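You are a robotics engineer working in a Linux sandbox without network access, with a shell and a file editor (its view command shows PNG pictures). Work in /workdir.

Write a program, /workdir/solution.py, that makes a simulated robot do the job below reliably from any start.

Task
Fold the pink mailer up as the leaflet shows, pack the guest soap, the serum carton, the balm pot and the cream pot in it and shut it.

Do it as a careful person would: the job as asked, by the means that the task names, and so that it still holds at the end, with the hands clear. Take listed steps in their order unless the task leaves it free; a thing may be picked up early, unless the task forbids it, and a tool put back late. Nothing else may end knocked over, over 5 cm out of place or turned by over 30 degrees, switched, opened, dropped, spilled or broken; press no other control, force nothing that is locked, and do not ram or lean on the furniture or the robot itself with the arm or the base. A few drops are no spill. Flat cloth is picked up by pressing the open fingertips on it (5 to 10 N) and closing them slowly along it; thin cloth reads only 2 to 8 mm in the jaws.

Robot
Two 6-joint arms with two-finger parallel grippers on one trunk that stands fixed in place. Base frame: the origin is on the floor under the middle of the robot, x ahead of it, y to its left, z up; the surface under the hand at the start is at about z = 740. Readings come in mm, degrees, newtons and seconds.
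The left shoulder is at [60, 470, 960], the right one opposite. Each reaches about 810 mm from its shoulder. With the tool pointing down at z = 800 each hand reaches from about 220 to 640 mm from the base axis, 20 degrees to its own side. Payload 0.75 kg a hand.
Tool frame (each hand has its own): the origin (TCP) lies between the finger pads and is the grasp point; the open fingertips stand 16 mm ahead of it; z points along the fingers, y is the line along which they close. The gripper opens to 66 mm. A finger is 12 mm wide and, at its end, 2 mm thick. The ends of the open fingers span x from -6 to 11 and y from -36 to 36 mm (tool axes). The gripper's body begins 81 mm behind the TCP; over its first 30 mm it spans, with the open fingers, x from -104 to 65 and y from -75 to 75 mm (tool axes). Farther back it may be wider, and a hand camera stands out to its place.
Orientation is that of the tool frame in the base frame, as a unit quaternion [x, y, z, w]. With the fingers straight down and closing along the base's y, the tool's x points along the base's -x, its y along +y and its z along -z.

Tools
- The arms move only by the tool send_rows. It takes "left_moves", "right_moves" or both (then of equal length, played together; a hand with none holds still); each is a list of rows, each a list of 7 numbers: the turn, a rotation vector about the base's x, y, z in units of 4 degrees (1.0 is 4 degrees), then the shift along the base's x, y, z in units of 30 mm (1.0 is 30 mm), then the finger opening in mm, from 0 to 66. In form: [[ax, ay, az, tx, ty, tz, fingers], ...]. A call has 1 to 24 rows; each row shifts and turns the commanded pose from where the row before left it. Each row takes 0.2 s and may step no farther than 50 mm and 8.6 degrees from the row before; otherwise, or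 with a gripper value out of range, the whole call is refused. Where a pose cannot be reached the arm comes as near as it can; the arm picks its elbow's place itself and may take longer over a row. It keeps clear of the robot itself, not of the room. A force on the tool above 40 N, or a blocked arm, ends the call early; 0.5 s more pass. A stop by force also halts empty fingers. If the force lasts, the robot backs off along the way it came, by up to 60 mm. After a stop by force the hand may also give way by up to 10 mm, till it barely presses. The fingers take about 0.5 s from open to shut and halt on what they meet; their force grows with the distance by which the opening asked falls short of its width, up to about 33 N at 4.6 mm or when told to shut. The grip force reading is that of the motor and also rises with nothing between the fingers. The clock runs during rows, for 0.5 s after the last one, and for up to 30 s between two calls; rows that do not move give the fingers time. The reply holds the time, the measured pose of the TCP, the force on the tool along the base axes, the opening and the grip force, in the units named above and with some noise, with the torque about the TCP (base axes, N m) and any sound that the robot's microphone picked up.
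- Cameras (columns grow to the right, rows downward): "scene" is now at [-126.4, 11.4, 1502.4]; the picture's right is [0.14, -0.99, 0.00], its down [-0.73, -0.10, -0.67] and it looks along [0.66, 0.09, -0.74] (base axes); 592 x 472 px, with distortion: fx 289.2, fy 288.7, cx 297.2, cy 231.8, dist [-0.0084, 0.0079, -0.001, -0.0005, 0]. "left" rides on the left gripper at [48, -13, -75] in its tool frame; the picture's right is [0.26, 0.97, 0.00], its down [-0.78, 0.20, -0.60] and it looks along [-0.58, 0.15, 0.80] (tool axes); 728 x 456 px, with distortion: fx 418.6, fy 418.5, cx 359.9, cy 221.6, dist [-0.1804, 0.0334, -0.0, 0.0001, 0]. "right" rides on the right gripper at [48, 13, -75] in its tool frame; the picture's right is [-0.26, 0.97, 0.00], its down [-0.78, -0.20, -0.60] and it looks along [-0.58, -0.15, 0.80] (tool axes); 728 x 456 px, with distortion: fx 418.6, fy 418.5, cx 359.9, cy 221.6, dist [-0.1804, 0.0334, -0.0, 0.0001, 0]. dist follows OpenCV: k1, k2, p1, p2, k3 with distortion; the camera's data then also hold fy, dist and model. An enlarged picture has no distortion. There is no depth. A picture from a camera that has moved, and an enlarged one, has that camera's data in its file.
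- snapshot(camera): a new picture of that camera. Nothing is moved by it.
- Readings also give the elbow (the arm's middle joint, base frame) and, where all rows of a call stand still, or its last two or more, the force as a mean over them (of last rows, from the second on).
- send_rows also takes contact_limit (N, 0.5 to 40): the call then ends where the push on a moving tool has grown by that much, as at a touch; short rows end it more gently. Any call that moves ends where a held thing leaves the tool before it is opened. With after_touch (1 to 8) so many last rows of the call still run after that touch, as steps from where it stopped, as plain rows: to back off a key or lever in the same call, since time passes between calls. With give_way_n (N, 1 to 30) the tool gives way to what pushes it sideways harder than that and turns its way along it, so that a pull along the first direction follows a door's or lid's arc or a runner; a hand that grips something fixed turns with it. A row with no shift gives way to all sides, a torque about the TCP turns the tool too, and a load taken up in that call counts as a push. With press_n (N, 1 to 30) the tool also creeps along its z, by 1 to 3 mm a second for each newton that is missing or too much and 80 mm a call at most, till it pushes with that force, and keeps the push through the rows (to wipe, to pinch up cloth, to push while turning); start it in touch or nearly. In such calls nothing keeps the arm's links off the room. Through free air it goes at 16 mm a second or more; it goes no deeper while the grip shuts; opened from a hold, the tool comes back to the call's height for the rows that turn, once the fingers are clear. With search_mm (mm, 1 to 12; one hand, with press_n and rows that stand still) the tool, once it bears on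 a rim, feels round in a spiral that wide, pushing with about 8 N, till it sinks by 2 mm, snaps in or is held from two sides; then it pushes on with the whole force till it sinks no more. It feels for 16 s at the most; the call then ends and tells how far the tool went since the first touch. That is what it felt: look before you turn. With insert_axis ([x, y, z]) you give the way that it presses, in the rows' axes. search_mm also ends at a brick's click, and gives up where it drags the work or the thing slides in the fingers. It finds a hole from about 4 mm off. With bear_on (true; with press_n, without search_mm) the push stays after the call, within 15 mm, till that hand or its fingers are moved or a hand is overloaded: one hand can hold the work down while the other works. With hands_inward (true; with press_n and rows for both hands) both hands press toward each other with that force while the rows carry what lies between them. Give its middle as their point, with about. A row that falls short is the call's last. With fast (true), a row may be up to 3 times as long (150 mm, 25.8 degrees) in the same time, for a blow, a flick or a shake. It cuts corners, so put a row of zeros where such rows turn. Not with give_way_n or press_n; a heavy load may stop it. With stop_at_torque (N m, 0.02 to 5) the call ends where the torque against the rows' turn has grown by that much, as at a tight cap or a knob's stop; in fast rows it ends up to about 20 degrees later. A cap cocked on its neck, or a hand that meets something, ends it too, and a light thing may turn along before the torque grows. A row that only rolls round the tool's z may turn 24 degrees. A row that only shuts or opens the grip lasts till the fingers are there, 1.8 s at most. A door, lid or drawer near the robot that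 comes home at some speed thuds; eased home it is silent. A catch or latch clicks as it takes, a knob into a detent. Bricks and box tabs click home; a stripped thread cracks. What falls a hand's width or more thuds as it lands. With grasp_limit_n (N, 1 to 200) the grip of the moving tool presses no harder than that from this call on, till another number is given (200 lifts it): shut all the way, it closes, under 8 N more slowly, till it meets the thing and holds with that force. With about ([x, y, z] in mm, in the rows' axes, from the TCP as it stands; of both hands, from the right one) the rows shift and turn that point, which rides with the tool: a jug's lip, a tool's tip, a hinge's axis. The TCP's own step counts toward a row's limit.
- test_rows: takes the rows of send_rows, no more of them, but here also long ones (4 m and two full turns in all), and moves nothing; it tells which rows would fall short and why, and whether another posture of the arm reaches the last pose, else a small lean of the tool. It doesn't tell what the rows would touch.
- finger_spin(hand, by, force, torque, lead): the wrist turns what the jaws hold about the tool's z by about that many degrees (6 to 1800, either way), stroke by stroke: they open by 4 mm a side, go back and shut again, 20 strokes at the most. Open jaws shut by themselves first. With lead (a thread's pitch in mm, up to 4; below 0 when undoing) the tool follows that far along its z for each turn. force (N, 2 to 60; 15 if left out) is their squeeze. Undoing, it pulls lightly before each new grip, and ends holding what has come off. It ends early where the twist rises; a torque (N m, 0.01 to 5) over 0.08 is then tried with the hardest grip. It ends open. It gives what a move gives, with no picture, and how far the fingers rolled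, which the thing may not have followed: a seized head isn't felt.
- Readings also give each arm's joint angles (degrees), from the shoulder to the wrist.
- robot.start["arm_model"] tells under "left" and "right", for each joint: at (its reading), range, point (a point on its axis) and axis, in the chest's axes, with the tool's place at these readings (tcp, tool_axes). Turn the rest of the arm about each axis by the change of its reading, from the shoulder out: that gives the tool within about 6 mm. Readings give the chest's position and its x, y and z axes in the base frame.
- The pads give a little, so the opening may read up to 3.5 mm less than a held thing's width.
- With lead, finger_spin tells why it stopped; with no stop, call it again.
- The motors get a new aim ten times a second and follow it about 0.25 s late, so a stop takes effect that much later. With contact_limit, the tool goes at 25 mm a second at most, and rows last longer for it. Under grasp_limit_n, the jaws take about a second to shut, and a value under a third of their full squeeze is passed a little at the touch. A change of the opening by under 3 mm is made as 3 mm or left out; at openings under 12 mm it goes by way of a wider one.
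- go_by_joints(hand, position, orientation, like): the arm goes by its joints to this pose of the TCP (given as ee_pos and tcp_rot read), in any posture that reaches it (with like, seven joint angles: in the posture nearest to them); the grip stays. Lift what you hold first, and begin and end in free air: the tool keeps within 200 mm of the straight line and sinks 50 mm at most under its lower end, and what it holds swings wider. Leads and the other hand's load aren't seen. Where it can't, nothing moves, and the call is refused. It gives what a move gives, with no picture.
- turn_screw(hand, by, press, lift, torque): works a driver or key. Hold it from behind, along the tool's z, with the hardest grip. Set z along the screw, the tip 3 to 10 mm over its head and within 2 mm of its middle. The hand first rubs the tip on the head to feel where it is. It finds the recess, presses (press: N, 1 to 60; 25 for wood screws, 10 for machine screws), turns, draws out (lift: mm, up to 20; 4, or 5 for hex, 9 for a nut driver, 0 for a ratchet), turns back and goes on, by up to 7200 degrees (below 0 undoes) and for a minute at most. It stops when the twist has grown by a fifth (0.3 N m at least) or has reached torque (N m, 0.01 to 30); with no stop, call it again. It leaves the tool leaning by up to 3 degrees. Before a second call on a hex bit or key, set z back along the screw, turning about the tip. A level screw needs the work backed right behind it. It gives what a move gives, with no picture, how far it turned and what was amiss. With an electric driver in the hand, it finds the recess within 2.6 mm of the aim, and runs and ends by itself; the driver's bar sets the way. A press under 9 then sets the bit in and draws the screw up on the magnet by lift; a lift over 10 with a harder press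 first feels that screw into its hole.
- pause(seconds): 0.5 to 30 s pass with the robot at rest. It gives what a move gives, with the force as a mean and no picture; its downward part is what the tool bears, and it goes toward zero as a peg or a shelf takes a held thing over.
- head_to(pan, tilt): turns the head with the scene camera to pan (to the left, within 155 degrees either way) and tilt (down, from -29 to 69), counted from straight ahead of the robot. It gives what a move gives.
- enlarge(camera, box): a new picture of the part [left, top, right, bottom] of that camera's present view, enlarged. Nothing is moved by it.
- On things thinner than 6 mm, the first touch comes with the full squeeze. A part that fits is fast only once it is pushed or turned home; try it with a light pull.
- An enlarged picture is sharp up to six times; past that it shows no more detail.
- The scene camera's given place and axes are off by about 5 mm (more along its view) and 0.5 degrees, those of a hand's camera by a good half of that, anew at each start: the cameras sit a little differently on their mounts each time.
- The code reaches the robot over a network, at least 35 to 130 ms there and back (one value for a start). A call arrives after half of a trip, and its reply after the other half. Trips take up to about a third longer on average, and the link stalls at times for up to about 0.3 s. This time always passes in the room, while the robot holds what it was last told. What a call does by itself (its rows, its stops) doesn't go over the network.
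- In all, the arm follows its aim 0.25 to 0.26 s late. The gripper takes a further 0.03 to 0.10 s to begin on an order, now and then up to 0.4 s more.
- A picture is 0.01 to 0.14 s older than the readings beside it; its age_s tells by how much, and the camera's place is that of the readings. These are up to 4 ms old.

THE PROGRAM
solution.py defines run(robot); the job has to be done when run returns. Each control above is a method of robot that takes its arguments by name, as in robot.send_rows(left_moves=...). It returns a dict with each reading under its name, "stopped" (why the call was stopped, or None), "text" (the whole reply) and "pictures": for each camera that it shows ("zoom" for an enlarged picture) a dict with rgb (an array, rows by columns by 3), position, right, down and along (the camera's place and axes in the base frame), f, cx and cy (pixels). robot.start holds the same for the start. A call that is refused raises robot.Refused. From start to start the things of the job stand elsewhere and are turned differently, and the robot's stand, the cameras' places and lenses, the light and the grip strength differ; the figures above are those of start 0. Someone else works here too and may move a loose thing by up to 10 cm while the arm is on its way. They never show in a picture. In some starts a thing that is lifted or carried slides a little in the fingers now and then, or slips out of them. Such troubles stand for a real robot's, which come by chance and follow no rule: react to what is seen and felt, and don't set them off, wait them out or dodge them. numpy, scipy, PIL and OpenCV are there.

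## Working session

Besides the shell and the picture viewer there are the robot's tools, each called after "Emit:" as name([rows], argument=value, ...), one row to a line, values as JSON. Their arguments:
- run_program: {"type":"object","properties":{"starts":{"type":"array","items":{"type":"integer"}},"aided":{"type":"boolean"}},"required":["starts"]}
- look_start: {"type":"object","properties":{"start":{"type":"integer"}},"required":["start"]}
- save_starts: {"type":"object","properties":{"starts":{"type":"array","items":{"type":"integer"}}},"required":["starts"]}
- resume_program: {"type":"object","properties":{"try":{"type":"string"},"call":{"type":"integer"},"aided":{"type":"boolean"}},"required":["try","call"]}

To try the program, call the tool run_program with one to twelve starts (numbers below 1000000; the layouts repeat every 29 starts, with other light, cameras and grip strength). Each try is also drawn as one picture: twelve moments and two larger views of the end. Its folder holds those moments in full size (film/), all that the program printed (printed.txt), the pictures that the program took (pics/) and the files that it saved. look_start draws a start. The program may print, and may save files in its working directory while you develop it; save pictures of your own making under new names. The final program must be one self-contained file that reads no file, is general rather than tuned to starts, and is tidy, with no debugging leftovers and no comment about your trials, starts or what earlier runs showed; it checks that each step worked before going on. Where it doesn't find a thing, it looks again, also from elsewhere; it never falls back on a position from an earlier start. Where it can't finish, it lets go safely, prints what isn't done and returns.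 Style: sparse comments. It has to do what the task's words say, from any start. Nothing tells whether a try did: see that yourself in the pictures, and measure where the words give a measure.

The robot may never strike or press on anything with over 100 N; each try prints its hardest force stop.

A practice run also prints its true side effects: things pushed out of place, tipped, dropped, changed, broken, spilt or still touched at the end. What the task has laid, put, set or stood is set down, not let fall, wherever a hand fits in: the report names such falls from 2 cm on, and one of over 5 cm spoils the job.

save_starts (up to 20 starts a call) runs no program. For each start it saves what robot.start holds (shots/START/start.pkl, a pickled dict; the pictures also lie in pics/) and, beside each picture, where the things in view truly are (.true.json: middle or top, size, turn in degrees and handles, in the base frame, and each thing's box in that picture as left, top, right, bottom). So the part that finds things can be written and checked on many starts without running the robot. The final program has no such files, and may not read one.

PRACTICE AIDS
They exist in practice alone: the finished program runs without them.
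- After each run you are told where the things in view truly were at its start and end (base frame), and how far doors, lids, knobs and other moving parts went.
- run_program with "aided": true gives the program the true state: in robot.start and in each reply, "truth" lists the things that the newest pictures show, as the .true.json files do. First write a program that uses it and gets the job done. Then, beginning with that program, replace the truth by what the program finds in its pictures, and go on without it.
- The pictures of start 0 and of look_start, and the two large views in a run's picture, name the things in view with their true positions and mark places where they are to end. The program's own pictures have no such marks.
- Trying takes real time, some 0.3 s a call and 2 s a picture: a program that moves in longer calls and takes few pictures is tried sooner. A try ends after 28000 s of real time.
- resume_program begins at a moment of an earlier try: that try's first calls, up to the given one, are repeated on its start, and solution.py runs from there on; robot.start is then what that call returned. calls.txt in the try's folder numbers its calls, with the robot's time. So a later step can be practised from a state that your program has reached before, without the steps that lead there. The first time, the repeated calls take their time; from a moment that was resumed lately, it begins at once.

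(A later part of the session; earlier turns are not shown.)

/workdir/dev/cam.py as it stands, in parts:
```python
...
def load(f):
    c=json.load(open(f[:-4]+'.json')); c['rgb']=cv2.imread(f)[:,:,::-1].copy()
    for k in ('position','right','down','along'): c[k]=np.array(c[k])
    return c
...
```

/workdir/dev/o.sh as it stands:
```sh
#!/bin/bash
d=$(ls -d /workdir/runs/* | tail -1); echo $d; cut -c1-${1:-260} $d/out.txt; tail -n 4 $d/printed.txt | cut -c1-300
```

Emit:
resume_program(try="010_start18", call=30)

```text
start 18: the program ran to its end; ended at 74 s after 72 calls; force stops 0; side effects: none; picture: runs/011_start18/film.png
truly, at the start (base frame, mm): pink mailer middle [367.0, -97.0, 741.0], turned -98.0 degrees; guest soap middle [462.0, 315.0, 758.0], turned 133.0 degrees; pink mailer inside top [371.0, -97.0, 743.0], turned -98.0 degrees; serum carton middle [331.0, 322.0, 759.0], turned 124.0 degrees; balm pot middle [402.0, 386.0, 757.0], turned 139.0 degrees; cream pot middle [389.0, 253.0, 759.0], turned 117.0 degrees; sample board middle [396.0, 320.0, 744.0], turned 129.0 degrees; pink mailer left front ear middle [298.0, 28.0, 741.0], turned to -0.0 degrees (shut 90.0, open 0.0); mailer leaflet middle [650.0, 275.0, 873.0], turned -90.0 degrees; pink mailer front wall middle [282.0, -86.0, 741.0], turned to 0.0 degrees (shut 90.0, open 0.0); pink mailer left outer wall middle [383.0, 25.0, 741.0], turned to -0.0 degrees (shut 90.0, open 0.0); pink mailer left wall top middle [387.0, 57.0, 741.0], turned to 0.0 degrees (shut 90.0, open 0.0); pink mailer left inner wall middle [391.0, 88.0, 741.0], turned to 0.0 degrees (shut 90.0, open 0.0); pink mailer left back ear middle [465.0, 6.0, 741.0], turned to 0.0 degrees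 (shut 90.0, open 0.0); pink mailer right front ear middle [268.0, -200.0, 741.0], turned to -0.0 degrees (shut 90.0, open 0.0); pink mailer back wall middle [452.0, -108.0, 741.0], turned to -0.0 degrees (shut 90.0, open 0.0)
truly, at the end (base frame, mm): pink mailer middle [367.0, -97.0, 741.0], turned -98.0 degrees; guest soap middle [462.0, 315.0, 758.0], turned 133.0 degrees; pink mailer inside top [371.0, -97.0, 743.0], turned -98.0 degrees; serum carton middle [331.0, 322.0, 759.0], turned 124.0 degrees; balm pot middle [402.0, 386.0, 757.0], turned 139.0 degrees; cream pot middle [389.0, 253.0, 759.0], turned 117.0 degrees; orange cloth middle [344.0, -573.0, 765.0], its own corners [[430.0, -548.0, 745.0], [412.0, -618.0, 745.0], [378.0, -615.0, 750.0], [283.0, -490.0, 745.0]], 26% lying open; cloth tray middle [360.0, -575.0, 752.0], turned -90.0 degrees; sample board middle [396.0, 320.0, 744.0], turned 129.0 degrees; pink mailer right inner wall middle [343.0, -282.0, 741.0], turned to 0.0 degrees (shut 90.0, open 0.0); pink mailer right wall top middle [347.0, -250.0, 741.0], turned to 0.0 degrees (shut 90.0, open 0.0); pink mailer right outer wall middle [351.0, -218.0, 741.0], turned to -0.0 degrees (shut 90.0, open 0.0); pink mailer right back ear middle [435.0, -222.0, 741.0], turned to 0.0 degrees (shut 90.0, open 0.0); pink mailer right front ear middle [268.0, -200.0, 741.0], turned to -0.0 degrees (shut 90.0, open 0.0); mailer leaflet middle [650.0, 275.0, 873.0], turned -90.0 degrees; pink mailer right lid wing middle [522.0, -222.0, 741.0], turned to 0.0 degrees (shut 90.0, open 0.0)
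truly, parts that move: pink mailer left front ear turns from 90 (shut) to 0 (open) degrees: -0 at the start, -0 to -0 on the way, -0 at the end; pink mailer front wall turns from 90 (shut) to 0 (open) degrees: 0 at the start, 0 to 0 on the way, 0 at the end; pink mailer left outer wall turns from 90 (shut) to 0 (open) degrees: -0 at the start, -0 to -0 on the way, -0 at the end; pink mailer left wall top turns from 90 (shut) to 0 (open) degrees: 0 at the start, 0 to 0 on the way, 0 at the end; pink mailer left inner wall turns from 90 (shut) to 0 (open) degrees: 0 at the start, 0 to 0 on the way, 0 at the end; pink mailer left back ear turns from 90 (shut) to 0 (open) degrees: 0 at the start, 0 to 0 on the way, 0 at the end; pink mailer right front ear turns from 90 (shut) to 0 (open) degrees: -0 at the start, -0 to -0 on the way, -0 at the end; pink mailer back wall turns from 90 (shut) to 0 (open) degrees: -0 at the start, -0 to -0 on the way, -0 at the end
```

```bash
cd /workdir; dev/o.sh 600
```

```text
/workdir/runs/011_start18
right hand would fall short: row 16, 17, 18, 19, 20, 21, 22, 23, 24 (row 16: the arm would meet the robot's body; short by 6.0 mm and 0.0 degrees; no clear posture reaches the last pose from here)
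cube 757:238 780:206 800:197 820:193 850:186 880:- 757:238 780:207 800:197 820:194 850:187 880:-
rail 757:252 780:238 800:234 820:226 850:212 880:- 757:254 780:238 800:235 820:226 850:214 880:-
d405 757:216 780:216 800:209 820:199 850:186 880:- 757:214 780:214 800:207 820:199 850:187 880:-
rail20 757:283 780:278 800:255 820:243 850:215 880:- 757:281 780:277 800:255 820:244 850:216 880:-
cube30 757:276 780:276 800:266 820:206 850:179 880:- 757:275 780:275 800:265 820:205 850:187 880:139
cube60 757:369 780:344 800:308 820:284 850:271 880:- 757:461? 780:423? 800:390? 820:340? 850:279 880:205
```

```bash
cd /workdir && ls dev && cat dev/a_geo.py dev/b_motion.py
```

```text
a_geo.py
b_motion.py
base0.py
c_vis.py
cal1.py
cal2.py
cal3.py
cam.py
d_cal.py
e2.py
e3.py
e4.py
e5.py
e6.py
e7.py
fitblank.py
kin.py
mk.sh
mont.py
o.sh
servo.py
vis.py
z_dev.py
import numpy as np
import cv2
from scipy.optimize import least_squares
from scipy.spatial.transform import Rotation

TABLE = 740.0
SIDE = {'left': 1, 'right': -1}
DOWN = np.array([[-1., 0, 0], [0, 1, 0], [0, 0, -1]])
UP = np.array([0., 0, 1])


class Failed(Exception):
    pass


def vec(*v):
    return np.array(v, float)


def unit(v):
    return np.asarray(v, float) / np.linalg.norm(v)


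def sind(a):
    return np.sin(np.radians(a))


def cosd(a):
    return np.cos(np.radians(a))


def atand(y, x):
    return np.degrees(np.arctan2(y, x))


def wrap(a, period=360):
    return (a + period / 2) % period - period / 2


def rv(v):
    return cv2.Rodrigues(np.radians(np.asarray(v, float)))[0]


def logr(R):
    return np.degrees(Rotation.from_matrix(R).as_rotvec())


def rx(a):
    c, s = cosd(a), sind(a)
    return np.array([[1, 0, 0], [0, c, -s], [0, s, c]])


def ry(a):
    c, s = cosd(a), sind(a)
    return np.array([[c, 0, s], [0, 1, 0], [-s, 0, c]])


def rz(a):
    c, s = cosd(a), sind(a)
    return np.array([[c, -s, 0], [s, c, 0], [0, 0, 1]])


def aim(z, y):
    """Tool axes with the fingers along z, closing as nearly along y as they can."""
    z = unit(z)
    y = unit(np.asarray(y, float) - z * np.dot(y, z))
    return np.stack([np.cross(y, z), y, z], 1)


# ---------------------------------------------------------------- kinematics

LIMITS = np.array([[-175, 175], [-104, 70], [2, 178], [-175, 175], [-105, 126], [-175, 175]], float)
UPPER, FORE, HAND, CRANK = 305.85, 300.0, 199.7, 11.227


def shoulder(side):
    return vec(60, 470 * SIDE[side], 960)


def chain(side, q):
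    """TCP, tool axes, and a point and the direction of each joint's axis."""
    S, R1 = shoulder(side), rz(q[0])
    R2 = R1 @ ry(q[1])
    R3 = R2 @ ry(q[2])
    R4 = R3 @ rz(q[3])
    R = R4 @ ry(q[4]) @ rz(q[5])
    E = S + R2 @ vec(59.55, 0, 300)
    W = E + FORE * R3[:, 2]
    return (W + HAND * R[:, 2], R, np.array([S, S, E, W, W, W]),
            np.array([UP, R1[:, 1], R1[:, 1], R3[:, 2], R4[:, 1], R[:, 2]]))


def fk(side, q):
    return chain(side, q)[:2]


def postures(side, p, R):
    W = p - HAND * R[:, 2] - shoulder(side)
    d = np.linalg.norm(W)
    if not 60 < d < UPPER + FORE - 1:
        return []
    q1 = atand(W[1], W[0])
    lift = np.degrees(np.arccos((UPPER ** 2 + d * d - FORE ** 2) / (2 * UPPER * d)))
    q2 = atand(np.hypot(W[0], W[1]), W[2]) - lift - CRANK
    q3 = np.degrees(np.arccos((d * d - UPPER ** 2 - FORE ** 2) / (2 * UPPER * FORE))) + CRANK
    M = (rz(q1) @ ry(q2 + q3)).T @ R
    q5 = np.degrees(np.arccos(np.clip(M[2, 2], -1, 1)))
    return [vec(q1, q2, q3, atand(s * M[1, 2], s * M[0, 2]), s * q5, atand(s * M[2, 1], -s * M[2, 0]))
            for s in (1, -1)]


def slack(q):
    return np.minimum(q - LIMITS[:, 0], LIMITS[:, 1] - q).min()


def ik(side, p, R, like=None):
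    found = postures(side, p, R)
    if not found:
        return None
    if like is None:
        return found[0]
    return min((like + wrap(q - like) for q in found), key=lambda q: np.abs(q - like).sum())


def gravity(side, q):
    p, R, P, A = chain(side, q)
    S, E, W = P[0], P[2], P[3]
    centres = np.array([S + .68 * (E - S), E + .35 * (W - E), E + .83 * (W - E), W + 45 * R[:, 2],
                        p + R @ vec(-22, 0, -105)])
    carried = np.triu(np.ones((6, 6)))[:, 1:] * vec(.83, .30, .37, .12, .59)
    arm = carried @ centres - carried.sum(1)[:, None] * P
    return 9.81e-3 * (A[:, 1] * arm[:, 0] - A[:, 0] * arm[:, 1])


# ---------------------------------------------------------------- motion

STIFFNESS = vec(1.3, 4.6, 3.96, 1.2, 1.7, 1e3)
PLAY = vec(.24, .62, .42, .1, .12, .3)
SAG = vec(0, -.16, -.18, -.6, -.5, 0)


class Pose:
    """A true pose of the TCP, the finger opening and the force that the tool is to exert."""

    def __init__(self, p, R, gap=0.0, force=(0, 0, 0)):
        self.p, self.R, self.gap, self.force = np.array(p, float), R, gap, np.array(force, float)

    def but(self, shift=(0, 0, 0), gap=None, force=None):
        return Pose(self.p + shift, self.R, self.gap if gap is None else gap,
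                    self.force if force is None else force)

    def toward(self, other, t):
        return Pose(self.p + t * (other.p - self.p), rv(t * logr(other.R @ self.R.T)) @ self.R,
                    self.gap + t * (other.gap - self.gap), self.force + t * (other.force - self.force))


class Arm:
    """Turns true poses into rows, allowing for the joints' offsets, sag, play and give."""

    def __init__(self, side, reply):
        self.side = side
        self.offset, self.mount = np.zeros(6), np.zeros(6)
        self.play, self.sag, self.rests = PLAY.copy(), SAG.copy(), []
        self.read(reply)
        self.resync()

    def read(self, reply):
        s = self.side
        self.read_pose = (vec(*reply[s + '_ee_pos']), Rotation.from_quat(reply[s + '_tcp_rot']).as_matrix())
        q = np.delete(reply[s + '_joint angles'], 2) * vec(-SIDE[s], 1, 1, -SIDE[s], 1, -SIDE[s])
        fine = ik(s, *self.read_pose, like=q)
        self.q = fine if fine is not None and np.abs(fine - q).max() < 1 else q
        self.gap = reply[s + '_finger_gap']
        self.felt = vec(*reply[s + '_ft_force'])

    def resync(self, command=None):
        self.command = command or self.read_pose
        self.goal = Pose(*self.pose(), gap=float(np.clip(self.gap, 0, 66)))
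        self.want, self.target = self.q.copy(), self.q.copy()
        self.way, self.run, self.bias = np.zeros(6), np.zeros(6), np.zeros(6)

    def pose(self):
        return fk(self.side, self.q + self.offset)

    def miss(self):
        return self.pose()[0] - self.goal.p

    def row(self, goal):
        q = ik(self.side, goal.p, goal.R, like=self.target + self.offset)
        if q is None or slack(q - self.offset) < 0:
            raise Failed('the %s arm cannot reach %s' % (self.side, goal.p.round()))
        _, _, P, A = chain(self.side, q)
        self.target = q - self.offset
        want = self.target + np.cross(A, goal.p - P) @ goal.force / 1000 / STIFFNESS + self.bias
        step, self.want = want - self.want, want
        self.way = np.clip(self.way + step / .08, -1, 1)
        self.run = np.clip(np.where(step * self.run < 0, 0, self.run) + step, -9, 9)
        p, R = fk(self.side, want + self.sag * gravity(self.side, q) + self.play * self.way)
        shift, turn = p - self.command[0], logr(R @ self.command[1].T)
        part = min(1, 49 / (np.linalg.norm(shift) + 1e-9), 8.5 / (np.linalg.norm(turn) + 1e-9))
        self.command = (self.command[0] + part * shift, rv(part * turn) @ self.command[1])
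        self.goal = goal
        return [*(part * turn / 4), *(part * shift / 30), float(np.clip(goal.gap, 0, 66))]

    def learn(self):
        """Refits sag and play from where the joints came to rest in free air."""
        aimed = ik(self.side, *self.command, like=self.q)
        self.rests.append((gravity(self.side, self.q), np.sign(self.run), np.abs(self.run) > 1, aimed - self.q))
        G, way, moved, lag = (np.array(x) for x in zip(*self.rests[-60:]))
        for j in range(6):
            m = moved[:, j]
            A = np.vstack([np.c_[G[m, j], way[m, j]], np.diag([3 if j < 3 else .5, 1.2])])
            b = np.r_[lag[m, j], A[-2, 0] * SAG[j], A[-1, 1] * PLAY[j]]
            self.sag[j], self.play[j] = np.linalg.lstsq(A, b, rcond=None)[0]


class Body:
    def __init__(self, robot):
        self.robot = robot
        self.reply = robot.start
        self.arms = {s: Arm(s, robot.start) for s in SIDE}

    def call(self, name, **args):
        reply = getattr(self.robot, name)(**args)
        if 'left_ee_pos' in reply:
            self.reply = reply
            for arm in self.arms.values():
                arm.read(reply)
        return reply

    def look(self, camera, box=None):
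        if box is None:
            return self.call('snapshot', camera=camera)['pictures'][camera]
        return self.call('enlarge', camera=camera, box=[int(b) for b in box])['pictures']['zoom']

    def play(self, tracks, **options):
        """Sends dense poses, one to a row."""
        count = max(len(t) for t in tracks.values())
        for first in range(0, count, 24):
            rows = {s + '_moves': [self.arms[s].row(t[min(i, len(t) - 1)])
                                   for i in range(first, min(count, first + 24))] for s, t in tracks.items()}
            reply = self.call('send_rows', **rows, **options)
            if reply['stopped'] or 'out of reach' in reply['text']:
                for s in tracks:
                    self.arms[s].resync()
                raise Failed(reply['stopped'] or [l for l in reply['text'].split('\n') if 'out of reach' in l][0])

    def go(self, paths, step=25, turn=6, rest=0, **options):
        """Straight lines through the poses; the hands keep time with each other."""
        paths = {s: [self.arms[s].goal] + (p if isinstance(p, list) else [p]) for s, p in paths.items()}
        tracks = {s: [] for s in paths}
        for i in range(1, max(len(p) for p in paths.values())):
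            legs = {s: (p[min(i - 1, len(p) - 1)], p[min(i, len(p) - 1)]) for s, p in paths.items()}
            n = max(max(1, np.linalg.norm(b.p - a.p) / step, np.linalg.norm(logr(b.R @ a.R.T)) / turn,
                        np.linalg.norm(b.force - a.force) / 5) for a, b in legs.values())
            n = int(np.ceil(n - 1e-6))
            for s, (a, b) in legs.items():
                tracks[s] += [a.toward(b, (k + 1) / n) for k in range(n)]
        self.play({s: t + t[-1:] * rest for s, t in tracks.items()}, **options)

    def swing(self, goals):
        """Joint by joint through free air."""
        ends = {s: (self.arms[s].target + self.arms[s].offset, ik(s, g.p, g.R)) for s, g in goals.items()}
        if any(b is None for a, b in ends.values()):
            raise Failed('a place is out of reach')
        n = 1
        while True:
            tracks = {s: [Pose(*fk(s, a + (b - a) * k / n), goals[s].gap) for k in range(n + 1)]
                      for s, (a, b) in ends.items()}
            if all(np.linalg.norm(v.p - u.p) < 36 and np.linalg.norm(logr(v.R @ u.R.T)) < 7.5
                   for t in tracks.values() for u, v in zip(t, t[1:])):
                break
            n += 1 + n // 8
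        for s in goals:
            self.arms[s].bias[:] = 0
        self.play({s: t[1:] + t[-1:] for s, t in tracks.items()})
        for s in goals:
            self.arms[s].learn()

    def settle(self, *sides, within=1.2, tries=4):
        """Trims out what the hands still miss in free air."""
        for _ in range(tries):
            off = [self.arms[s] for s in sides if np.linalg.norm(self.arms[s].miss()) > within]
            if not off:
                break
            for arm in off:
                lag = arm.target - arm.q
                arm.bias += np.where(np.abs(lag) > .05, .9 * lag, 0)
            self.play({arm.side: [arm.goal] * 2 for arm in off})

    def home(self, side, pose):
        """Goes there by an absolute command, so that the commanded pose is known from now on."""
        self.call('go_by_joints', hand=side, position=pose.p.tolist(),
                  orientation=Rotation.from_matrix(pose.R).as_quat().tolist())
        self.arms[side].resync((pose.p, pose.R))
```

```bash
cd /workdir && cat dev/c_vis.py dev/d_cal.py dev/z_dev.py dev/e6.py dev/mk.sh dev/o.sh dev/mont.py
```

```text
# ---------------------------------------------------------------- seeing

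CARD = 2.8
BLANK_EDGES = [
    [(0, -103.3), (5.5, -104.8), (9.5, -108.8), (11, -114.3), (90, -114.3), (90.3, -112.2), (117.7, -110.5),
     (142.5, -96.6), (142.5, -63.8), (138.8, -60.1)],
    [(152.1, -53.9), (214.4, -50.6), (214.4, -41)], [(214.4, -18.5), (214.4, 18.5)],
    [(214.4, 41), (214.4, 50.6), (152.1, 53.9)],
    [(138.8, 60.1), (142.5, 63.8), (142.5, 96.6), (117.7, 110.5), (90.3, 112.2)],
    [(90.2, 119), (98.5, 122.9), (107, 129.5), (115, 138.4), (123, 149.7), (131, 163.5), (131, 200.1),
     (82.7, 217.2), (82.5, 223.9), (77.4, 224), (77.4, 254), (75.7, 262.3), (70.6, 269.7), (64, 274),
     (55.5, 275.8), (0, 275.8)],
    [(84.5, 17.7), (84.5, 41.7)], [(89.4, 41.7), (89.4, 17.7)],
    [(84.5, -41.7), (84.5, -17.7)], [(89.4, -17.7), (89.4, -41.7)]]


def blank_outline(step=4):
    points, normals = [], []
    for line in BLANK_EDGES:
        for a, b in zip(np.array(line, float), np.array(line[1:], float)):
            length = np.linalg.norm(b - a)
            if length < 6:
                continue
            n, d = int(max(1, (length - 3) // step)), (b - a) / length
            for t in (np.arange(n) + .5) / n:
                p = a + d * (1.5 + t * (length - 3))
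                for s in (1, -1):
                    points.append([s * p[0], p[1], CARD])
                    normals.append([s * d[1], -d[0], 0])
    return np.array(points), np.array(normals)


def sample(image, uv):
    u = uv.reshape(len(uv), -1, 2).astype(np.float32)
    got = cv2.remap(image, u[..., 0], u[..., 1], cv2.INTER_LINEAR, borderMode=cv2.BORDER_REPLICATE)
    return got.reshape(uv.shape[:-1] + image.shape[2:])


class View:
    """A picture with its lens and the pose of its camera."""

    def __init__(self, picture):
        self.rgb = np.asarray(picture['rgb'])
        self.size = vec(*self.rgb.shape[1::-1])
        self.focal = vec(picture['f'], picture.get('fy', picture['f']))
        self.centre = vec(picture['cx'], picture['cy'])
        self.dist = None if picture.get('dist') is None else np.array(picture['dist'], float)
        self.t = vec(*picture['position'])
        self.R = Rotation.from_matrix(np.stack([picture[k] for k in ('right', 'down', 'along')], 1)).as_matrix()
        self.given = (self.t, self.R)

    def project(self, P, t=None, R=None):
        V = (P - (self.t if t is None else t)) @ (self.R if R is None else R)
        xy = V[..., :2] / np.maximum(V[..., 2:], 5)
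        if self.dist is not None:
            k1, k2, p1, p2, k3 = self.dist
            x, y = xy[..., 0], xy[..., 1]
            r = np.minimum(x * x + y * y, 2.5)
            s = 1 + r * (k1 + r * (k2 + r * k3))
            xy = np.stack([x * s + 2 * p1 * x * y + p2 * (r + 2 * x * x),
                           y * s + p1 * (r + 2 * y * y) + 2 * p2 * x * y], -1)
        return self.centre + self.focal * xy

    def inside(self, uv, margin=4):
        return np.all((uv > margin) & (uv < self.size - 1 - margin), -1)

    def box(self, P, radius):
        """The part of the picture that shows a ball round P."""
        half = min(radius * self.focal[0] / ((P - self.t) @ self.R[:, 2]), self.size[1] / 2) * self.size / self.size[1]
        low = np.clip(self.project(P) - half, 0, self.size - 2 * half)
        return [*low, *(low + 2 * half)]


def pink_and_blue(rgb):
    r, g, b = np.moveaxis(cv2.GaussianBlur(rgb.astype(np.float32), (0, 0), .8), 2, 0)
    pink = (r - g > .045 * r) & (b - g > .015 * r) & (r > .82 * b) & (r > 90) & (g > .55 * r)
    blue = (b - r > .17 * b) & (g > r) & (b > g) & (b > 80)
    return pink, blue


def fit_blank(view, t, R):
    """The camera's pose in the frame of the flat blank, from a guess of it."""
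    P, N = blank_outline()
    slot = (np.abs(P[:, 0]) < 90) & (np.abs(P[:, 1]) < 45)
    pink, blue = pink_and_blue(view.rgb)
    kind = cv2.GaussianBlur(pink.astype(np.float32) - blue, (0, 0), 1)
    red = view.rgb[..., 0].astype(np.float32)

    def pixels(x, Q):
        return view.project(Q, t + x[3:], R @ rv(x[:3]))

    x = np.zeros(6)
    for reach in (70, 45, 25, 14, 8, 4, 3, 3):
        uv = pixels(x, P)
        n = (pixels(x, P + np.cross(UP, N) * .5) - uv)[:, ::-1] * [1, -1]
        n /= np.linalg.norm(n, axis=1)[:, None] + 1e-9
        n *= np.sign(((pixels(x, P + N * .5) - uv) * n).sum(1))[:, None]
        if reach > 4:
            s = np.arange(-reach - 4, reach + 5.)
            v = sample(kind, uv[:, None] + s[:, None] * n[:, None])
            g, s = v[:, :-8] - v[:, 8:], s[4:-4]
            g = (g > 1.3) * (g - .3 * np.abs(s) / reach)
            w = (g > 0) & (np.abs(s - s[g.argmax(1), None]) < 5)
            ok = (g.max(1) > 0) & ~slot
        else:
            s = np.arange(-reach, reach + .01, .25)
            v = sample(red, uv[:, None] + s[:, None] * n[:, None])
            g, s = v[:, :-4] - v[:, 4:], s[2:-2]
            w = np.maximum(g - .6 * g.max(1)[:, None], 0) * (np.abs(s - s[g.argmax(1), None]) < 1.7)
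            beyond = np.where(slot, sample(red, uv + 7 * n) > 70, sample(kind, uv + 7 * n) < -.3)
            ok = (g.max(1) > 6) & (sample(kind, uv - 3 * n) > .5) & beyond
        ok &= view.inside(uv)
        if ok.sum() < 30:
            return None
        edge = (uv + ((w * s).sum(1) / (w.sum(1) + 1e-6))[:, None] * n)[ok]
        prior = vec(.1, .1, .1, .03, .03, .03) * (reach if reach > 4 else .3)
        fit = least_squares(lambda y: np.r_[((pixels(y, P[ok]) - edge) * n[ok]).sum(1), y * prior], x,
                            loss='cauchy', f_scale=max(.4, reach / 6), max_nfev=12)
        x = fit.x
    good = (np.abs(fit.fun[:-6]) < .8).sum()
    if good < 70 or good < .7 * ok.sum():
        return None
    return t + x[3:], R @ rv(x[:3]), fit.jac.T @ fit.jac


def hand_camera(side, q, offset, mount, given):
    """True pose of a hand's camera from its given pose."""
    (p0, R0), (p1, R1) = fk(side, q), fk(side, q + offset)
    turn = R1 @ R0.T
    return p1 + turn @ (given[0] - p0) + R1 @ mount[:3], turn @ given[1] @ rv(mount[3:])


def fit_arms(shots, guess):
    """Joint offsets and camera mounts of both arms and the blank's x, y and yaw, from views of the blank."""
    spread = np.tile(vec(1.5, .3, .4, 3, 1.5, 3, 3, 3, 3, .3, .3, .3), 2)
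    first = {'left': 0, 'right': 12}

    def misfit(x):
        origin, M = vec(x[24], x[25], TABLE), rz(x[26])
        out = [x[:24] / spread]
        for side, q, given, (t, R, weight) in shots:
            k = first[side]
            tc, Rc = hand_camera(side, q, x[k:k + 6], x[k + 6:k + 12], given)
            out.append(weight @ np.r_[logr(R.T @ M.T @ Rc), (tc - origin) @ M - t])
        return np.concatenate(out)

    floor = np.diag(vec(.06, .06, .06, .35, .35, .35) ** 2)
    shots = [(s, q, g, (t, R, np.linalg.cholesky(np.linalg.inv(.25 * np.linalg.inv(info) + floor)).T))
             for s, q, g, (t, R, info) in shots]
    fit = least_squares(misfit, np.r_[np.zeros(24), guess], loss='soft_l1', f_scale=2)
    return {s: fit.x[k:k + 12] for s, k in first.items()}, fit.x[24:], np.sqrt(np.mean(fit.fun[24:] ** 2))


HAND_POINTS = np.array([[0, 35, 16], [0, -35, 16], [-110, 22, -90], [-110, -22, -90], [-85, 0, -135], [66, 13, -85],
                        [66, -13, -85], [20, 75, -75], [-20, 75, -75], [20, -75, -75], [-20, -75, -75],
                        [0, 30, -200], [0, -30, -200]], float)
PARK = {s: Pose(vec(330, 450 * k, 1060), DOWN, 66) for s, k in SIDE.items()}


def survey_poses(side, place):
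    """Varied postures whose camera shows the blank."""
    M, origin, k = rz(place[2]), vec(place[0], place[1], TABLE), SIDE[side]
    eye, sight = vec(49, -13 * k, -75), unit([-.45, .13 * k, .9])
    rng, found = np.random.default_rng(0), []
    for _ in range(6000):
        R = rz(rng.uniform(-180, 180)) @ ry(rng.uniform(0, 55)) @ rz(rng.uniform(-180, 180)) @ DOWN
        if (R @ sight)[2] > -.7:
            continue
        p = origin + M @ vec(0, 35, 0) - R @ (sight * rng.uniform(280, 350) + eye)
        q, B = ik(side, p, R), p + HAND_POINTS @ R.T
        if q is None or slack(q) < 12 or q[4] < 25 or abs(q[3]) > 70 or abs(q[5]) > 130 or B[:, 2].min() < 860:
            continue
        if np.any((B[:, 0] < 220) & (B[:, 2] < 900)) or np.any((B[:, 0] > 430) & (B[:, 1] > 20) & (B[:, 2] < 1050)):
            continue
        found.append((q, Pose(p, R, 66)))
        if len(found) == 150:
            break
    Q = np.array([q for q, _ in found]) * vec(1, 1, 1, 1.5, 1.5, .7)
    chosen = [int(np.linalg.norm(Q - Q.mean(0), axis=1).argmin())]
    while len(chosen) < min(6, len(found)):
        chosen.append(int(np.linalg.norm(Q[:, None] - Q[chosen], axis=2).min(1).argmax()))
    return [found[i][1] for i in sorted(chosen, key=lambda i: Q[i, 5] * k)]


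def calibrate(body, place):
    shots = []
    for side, arm in body.arms.items():
        for pose in survey_poses(side, place):
            body.swing({side: pose})
            view = View(body.look(side))
            M, origin = rz(place[2]), vec(place[0], place[1], TABLE)
            fit = fit_blank(view, (view.t - origin) @ M, M.T @ view.R)
            if fit is not None:
                shots.append((side, arm.q.copy(), view.given, fit))
        body.swing({side: PARK[side]})
    errors, place, rms = fit_arms(shots, place)
    for side, arm in body.arms.items():
        arm.offset, arm.mount = errors[side][:6], errors[side][6:]
        arm.goal = Pose(*fk(side, arm.target + arm.offset), 66)
    note('cal', len(shots), rms, errors, place, [(a.play, a.sag) for a in body.arms.values()])
    return place

import pickle, os, glob
np.set_printoptions(precision=2, suppress=True, linewidth=170)
_out=open('out.txt','a')
def note(*a): print(*a,file=_out,flush=True)
_call=Body.call; CALLS=[0]; LOG=[]
def _logged(self,name,**k):
    r=_call(self,name,**k); CALLS[0]+=1; return r
Body.call=_logged
def checkpoint(body,tag,**extra):
    pickle.dump(dict(arms={s:{**a.__dict__,'goal':a.goal.__dict__} for s,a in body.arms.items()},calls=CALLS[0],**extra),open(f'ck_{tag}.pkl','wb')); note('== checkpoint',tag,'call',CALLS[0])
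def restore(robot,run,tag):
    d=pickle.load(open(glob.glob(f'/workdir/runs/{run}*/ck_{tag}.pkl')[0],'rb'))
    body=Body.__new__(Body); body.robot=robot; body.reply=robot.start; body.arms={}
    for s,v in d['arms'].items():
        a=Arm.__new__(Arm); a.__dict__.update(v); a.goal=Pose(**v['goal']); body.arms[s]=a
    CALLS[0]=d['calls']; return body,d
def thing(r,name):
    for t in r.get('truth') or []:
        if t['name']==name: return t
def angles(r):
    o=[f"{t['name'][12:].replace('left ','L').replace('right ','R').replace(' wall','').replace(' ','')}={t['now']:.0f}" for t in r.get('truth') or [] if 'now' in t and abs(t['now'])>=0.5]
    m=thing(r,'pink mailer')
    return ' '.join(o)+(f" | {m['centre']} {m['yaw']} t{m['tilt']}" if m else '')
SC=[]
def peek(body,place,tag,radius=150,at=(0,0,30)):
    if not SC: SC.append(View(body.look('scene')))
    r=body.call('enlarge',camera='scene',box=[int(v) for v in SC[0].box(vec(place[0],place[1],TABLE)+rz(place[2])@vec(*at),radius)])
    M=rz(place[2])
    note(CALLS[0],tag,angles(r),*[f"{s[0]}: miss{(a.miss()@M).round(1)} F{(a.felt@M).round(0)} g{a.gap:.0f}" for s,a in body.arms.items() if a.pose()[0][2]<980])
    im=r['pictures']['zoom']['rgb'][:,:,::-1].copy(); os.makedirs('v',exist_ok=True); cv2.imwrite(f'v/{CALLS[0]:03d}_{tag.replace(" ","_")}.png',im)
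    return r
def begin(robot):
    body=Body(robot); m=thing(robot.start,'pink mailer')
    for s in SIDE: body.home(s,PARK[s])
    place=calibrate(body,vec(m['centre'][0],m['centre'][1],m['yaw']))
    checkpoint(body,'cal',place=place); return body,place
def run(robot):
    body,place=begin(robot)
    M=rz(place[2]); O=vec(place[0],place[1],TABLE)
    def at(p,R,gap=0,force=(0,0,0),f=0):
        return Pose(O+M@(vec(*p)-R@vec(0,f*(gap/2+.5),16.5)),M@R,gap,M@vec(*force))
    Rl=aim([.5,.15,-1],[0,1,0])
    if abs(ik('left',at([-60,20,60],Rl).p,M@Rl)[5])>110: Rl=Rl@rz(180)
    body.swing({'left':at([-60,20,150],Rl)}); body.go({'left':at([-60,20,15],Rl)}); peek(body,place,'hover'); body.settle('left')
    note(body.arms['left'].miss())
    body.go({'left':[at([-60,20,2.8],Rl),at([-60,20,2.8],Rl,force=(0,0,-12))]},step=5)
    R=aim([0,sind(18),-cosd(18)],[0,1,0]); f=-1
    if abs(ik('right',at([50,-130,60],R).p,M@R)[5])>110: R=R@rz(180); f=1
    body.swing({'right':at([55,-125,150],R,50,f=f)}); body.go({'right':at([55,-125,12],R,50,f=f)}); body.settle('right'); peek(body,place,'ready')
    body.go({'right':[at([55,-125,1.5],R,50,f=f),at([55,-125,1.5],R,50,(0,0,-2),f=f)]},step=4); peek(body,place,'down')
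    checkpoint(body,'down',place=place)
    def arc(a,r=58,F=4): 
        d=vec(0,-cosd(a),sind(a)); return at(vec(55,-56.5,1.4)+r*d,R,50,-F*d,f=f)
    body.go({'right':[at([55,-114.5,1.5],R,50,(0,0,-2),f=f),at([55,-114.5,1.5],R,50,(0,4,-2),f=f)]},step=3); peek(body,place,'push')
    for A in ([0,3,6,9],[13,17,21,25],[30,35,40,45]):
        body.go({'right':[arc(a) for a in A]},step=3); peek(body,place,f'arc {A[-1]}')
    for A in (60,90,120,150):
        body.go({'right':[arc(a,45,0) for a in (A-15,A) if a>45]},step=5); peek(body,place,f'fold {A}')
        body.go({'right':[arc(a,45,0) for a in range(A-15,max(A-76,14),-15)]},step=8); peek(body,place,f'back {A}')
        body.go({'right':[arc(a,45,0) for a in range(max(A-75,15),A+1,15)]},step=8)
    body.go({'right':body.arms['right'].goal.but(UP*100)}); peek(body,place,'off'); body.call('pause',seconds=20); peek(body,place,'later')
#!/bin/bash
cd /workdir/dev; cat [a-y]_*.py z_dev.py $1 > ../solution.py; python3 -m py_compile ../solution.py
#!/bin/bash
d=$(ls -d /workdir/runs/* | tail -1); echo $d; cut -c1-${1:-260} $d/out.txt; tail -n 4 $d/printed.txt | cut -c1-300
import cv2, numpy as np, sys, glob, os
def mont(files,out,cols=3,w=592):
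    ims=[]
    for f in files:
        im=cv2.imread(f); h=int(w*0.8)
        s=min(w/im.shape[1],h/im.shape[0]); im=cv2.resize(im,None,fx=s,fy=s,interpolation=cv2.INTER_AREA if s<1 else cv2.INTER_CUBIC)
        c=np.zeros((h,w,3),np.uint8); c[:im.shape[0],:im.shape[1]]=im[:h,:w]
        cv2.putText(c,os.path.basename(f)[:-4],(4,18),0,0.6,(0,0,255),2); ims.append(c)
    while len(ims)%cols: ims.append(np.zeros_like(ims[0]))
    cv2.imwrite(out,np.vstack([np.hstack(ims[i:i+cols]) for i in range(0,len(ims),cols)]))
if __name__=='__main__':
    d=sorted(glob.glob('/workdir/runs/%s*'%sys.argv[1]))[-1]
    cols=int(sys.argv[2]); w=int(sys.argv[3]); fs=[]
    for p in sys.argv[4:]: fs+=sorted(glob.glob(f'{d}/pics/{p}.png')+glob.glob(f'{d}/{p}.png'))
    print(len(fs)); mont(fs,'/workdir/tmp/m.png',cols,w)
```

View /workdir/start0/pics/000_scene.png

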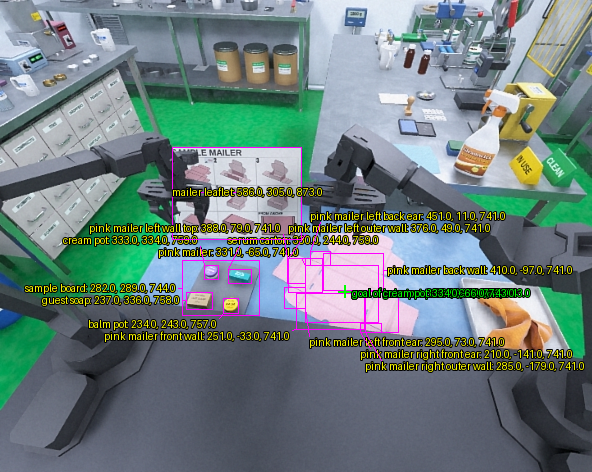

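```bash
cd /workdir && ls runs tmp && ls runs/001*/pics | head -30 && python3 - <<'E'
import json,glob
for s in range(29):
    t=json.load(open(glob.glob(f'shots/{s}/pics/*scene*.true.json')[0]))
    if isinstance(t,dict): t=t.get('things',t)
    d={x['name']:x for x in t}
    def g(n): 
        x=d.get(n); return (None if x is None else ([round(v) for v in x['centre'][:2]], round(x.get('yaw',0))))
    print(s,g('pink mailer'),g('sample board'),g('mailer leaflet'),[k for k in d if 'mailer' not in k and k not in('sample board','guest soap','serum carton','balm pot','cream pot')])
E
```

```text
runs:
003_start0
004_start10
005_start10
006_start2
006_start5
006_start9
007_start2
008_start18
009_start18
010_start18
011_start18

tmp:
a.png
b.png
cal.pkl
grid0.png
grid1.png
grid2.png
m.png
ortho.npy
ortho.png
ortho_raw.png
0 ([331, -65], -112) ([282, 289], -93) ([586, 305], -83) []
1 ([284, -92], -72) None None []
2 ([330, -135], -88) None None []
3 ([360, -47], -75) None None []
4 ([333, -45], -89) None ([562, 364], -96) []
5 ([420, -138], -128) None None []
6 ([320, -144], -104) ([392, 284], -38) ([650, 275], -90) []
7 ([313, -15], -106) ([307, 358], 73) ([591, 363], -91) []
8 ([256, -89], -73) None None []
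9 ([356, -55], -103) None None []
10 ([440, -250], -117) ([502, 212], 93) None []
11 ([330, -57], -98) None None []
12 ([277, -18], -76) None None []
13 ([333, -95], -110) ([315, 382], -157) ([592, 295], -90) []
14 ([331, -92], -65) ([397, 384], -143) None []
15 ([303, -82], -95) None None []
16 ([277, -99], -107) ([368, 336], 11) None []
17 ([421, -128], -121) ([455, 335], 130) None []
18 ([367, -97], -98) ([396, 320], 129) ([650, 275], -90) []
19 ([359, -59], -83) ([389, 368], -168) None []
20 ([411, -124], -116) ([429, 246], -102) None []
21 ([387, -92], -108) None None []
22 ([312, -99], -75) ([377, 303], -99) None []
23 ([351, -99], -110) ([348, 382], -16) None []
24 ([257, -28], -62) None None []
25 ([368, -130], -115) ([419, 256], 16) None []
26 ([401, -234], -93) ([487, 230], 176) None []
27 ([371, -96], -111) ([445, 332], -106) ([691, 286], -89) []
28 ([437, -247], -103) None None []ls: cannot access 'runs/001*/pics': No such file or directory
```

```bash
cd /workdir && ls runs/003_start0/pics | head -20; python3 - <<'E'
import json,glob
t=json.load(open(glob.glob('shots/18/pics/*scene*.true.json')[0]))
print(json.dumps(t)[:3500])
E
```

```text
000_left.json
000_left.png
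000_right.json
000_right.png
000_scene.json
000_scene.png
002_scene.json
002_scene.png
003_zoom.json
003_zoom.png
004_zoom.json
004_zoom.png
005_zoom.json
005_zoom.png
006_zoom.json
006_zoom.png
007_zoom.json
007_zoom.png
008_zoom.json
008_zoom.png
{"time_s": 0.0, "things": [{"name": "pink mailer", "centre": [367.0, -97.0, 741.0], "size": [186.0, 113.0, 3.0], "yaw": -98.0, "tilt": 0, "foot_top_z": [740.0, 743.0], "box": [316, 186, 377, 226]}, {"name": "guest soap", "centre": [462.0, 315.0, 758.0], "size": [58.0, 38.0, 20.0], "yaw": 133.0, "tilt": 0, "foot_top_z": [748.0, 768.0], "box": [222, 160, 243, 177]}, {"name": "pink mailer inside", "top": [371.0, -97.0, 743.0], "size": [142.0, 86.0], "yaw": -98.0}, {"name": "serum carton", "centre": [331.0, 322.0, 759.0], "size": [62.0, 22.0, 22.0], "yaw": 124.0, "tilt": 0, "foot_top_z": [748.0, 770.0], "box": [211, 190, 231, 206]}, {"name": "balm pot", "centre": [402.0, 386.0, 757.0], "size": [40.0, 40.0, 18.0], "yaw": 139.0, "tilt": 0, "foot_top_z": [748.0, 766.0], "box": [202, 174, 215, 185]}, {"name": "cream pot", "centre": [389.0, 253.0, 759.0], "size": [38.0, 38.0, 22.0], "yaw": 117.0, "tilt": 0, "foot_top_z": [748.0, 770.0], "box": [240, 179, 251, 192]}, {"name": "sample board", "centre": [396.0, 320.0, 744.0], "size": [180.0, 200.0, 8.0], "yaw": 129.0, "tilt": 0, "foot_top_z": [740.0, 748.0], "box": [194, 157, 263, 216]}, {"name": "pink mailer left front ear", "centre": [298.0, 28.0, 741.0], "handles": [[305.0, 47.0, 741.0]], "moves": "turns", "axis": [0.99, -0.13, 0.0], "pivot": [293.0, 3.0, 741.0], "now": -0.0, "shut_open": [90.0, 0.0], "box": [299, 210, 317, 228]}, {"name": "mailer leaflet", "centre": [650.0, 275.0, 873.0], "size": [420.0, 193.0, 265.0], "yaw": -90.0, "tilt": 0, "foot_top_z": [740.0, 1005.0], "box": [183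, 52, 314, 159]}, {"name": "pink mailer front wall", "centre": [282.0, -86.0, 741.0], "moves": "turns", "axis": [0.13, 0.99, 0.0], "pivot": [311.0, -90.0, 741.0], "now": 0.0, "shut_open": [90.0, 0.0], "box": [313, 213, 372, 241]}, {"name": "pink mailer left outer wall", "centre": [383.0, 25.0, 741.0], "moves": "turns", "axis": [0.99, -0.13, 0.0], "pivot": [379.0, -4.0, 741.0], "now": -0.0, "shut_open": [90.0, 0.0], "box": [299, 183, 323, 213]}, {"name": "pink mailer left wall top", "centre": [387.0, 57.0, 741.0], "moves": "turns", "axis": [0.99, -0.13, 0.0], "pivot": [387.0, 53.0, 741.0], "now": 0.0, "shut_open": [90.0, 0.0], "box": [298, 183, 307, 208]}, {"name": "pink mailer left inner wall", "centre": [391.0, 88.0, 741.0], "handles": [[394.0, 109.0, 741.0]], "moves": "turns", "axis": [0.99, -0.13, 0.0], "pivot": [388.0, 60.0, 741.0], "now": 0.0, "shut_open": [90.0, 0.0], "box": [282, 180, 305, 208]}, {"name": "pink mailer left back ear", "centre": [465.0, 6.0, 741.0], "handles": [[464.0, 26.0, 741.0]], "moves": "turns", "axis": [0.99, -0.13, 0.0], "pivot": [464.0, -19.0, 741.0], "now": 0.0, "shut_open": [90.0, 0.0], "box": [310, 173, 328, 186]}, {"name": "pink mailer right front ear", "centre": [268.0, -200.0, 741.0], "handles": [[270.0, -220.0, 741.0]], "moves": "turns", "axis": [-0.99, 0.13, 0.0], "pivot": [270.0, -175.0, 741.0], "now": -0.0, "shut_open": [90.0, 0.0], "box": [370, 226, 388, 242]}, {"name": "pink mailer back wall", "centre": [452.0, -108.0, 741.0], "moves": "turns", "axis": [-0.13, -0.99, 0.0], "pivot": [423.0, -104.0, 741.0], "now": -0.0, "shut_open": [90.0, 0.0], "box": [324, 174, 378, 197]}]}
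```

```bash
cd /workdir && python3 dev/mont.py 003 3 592 '00[3-8]_zoom'
```

```text
6
```

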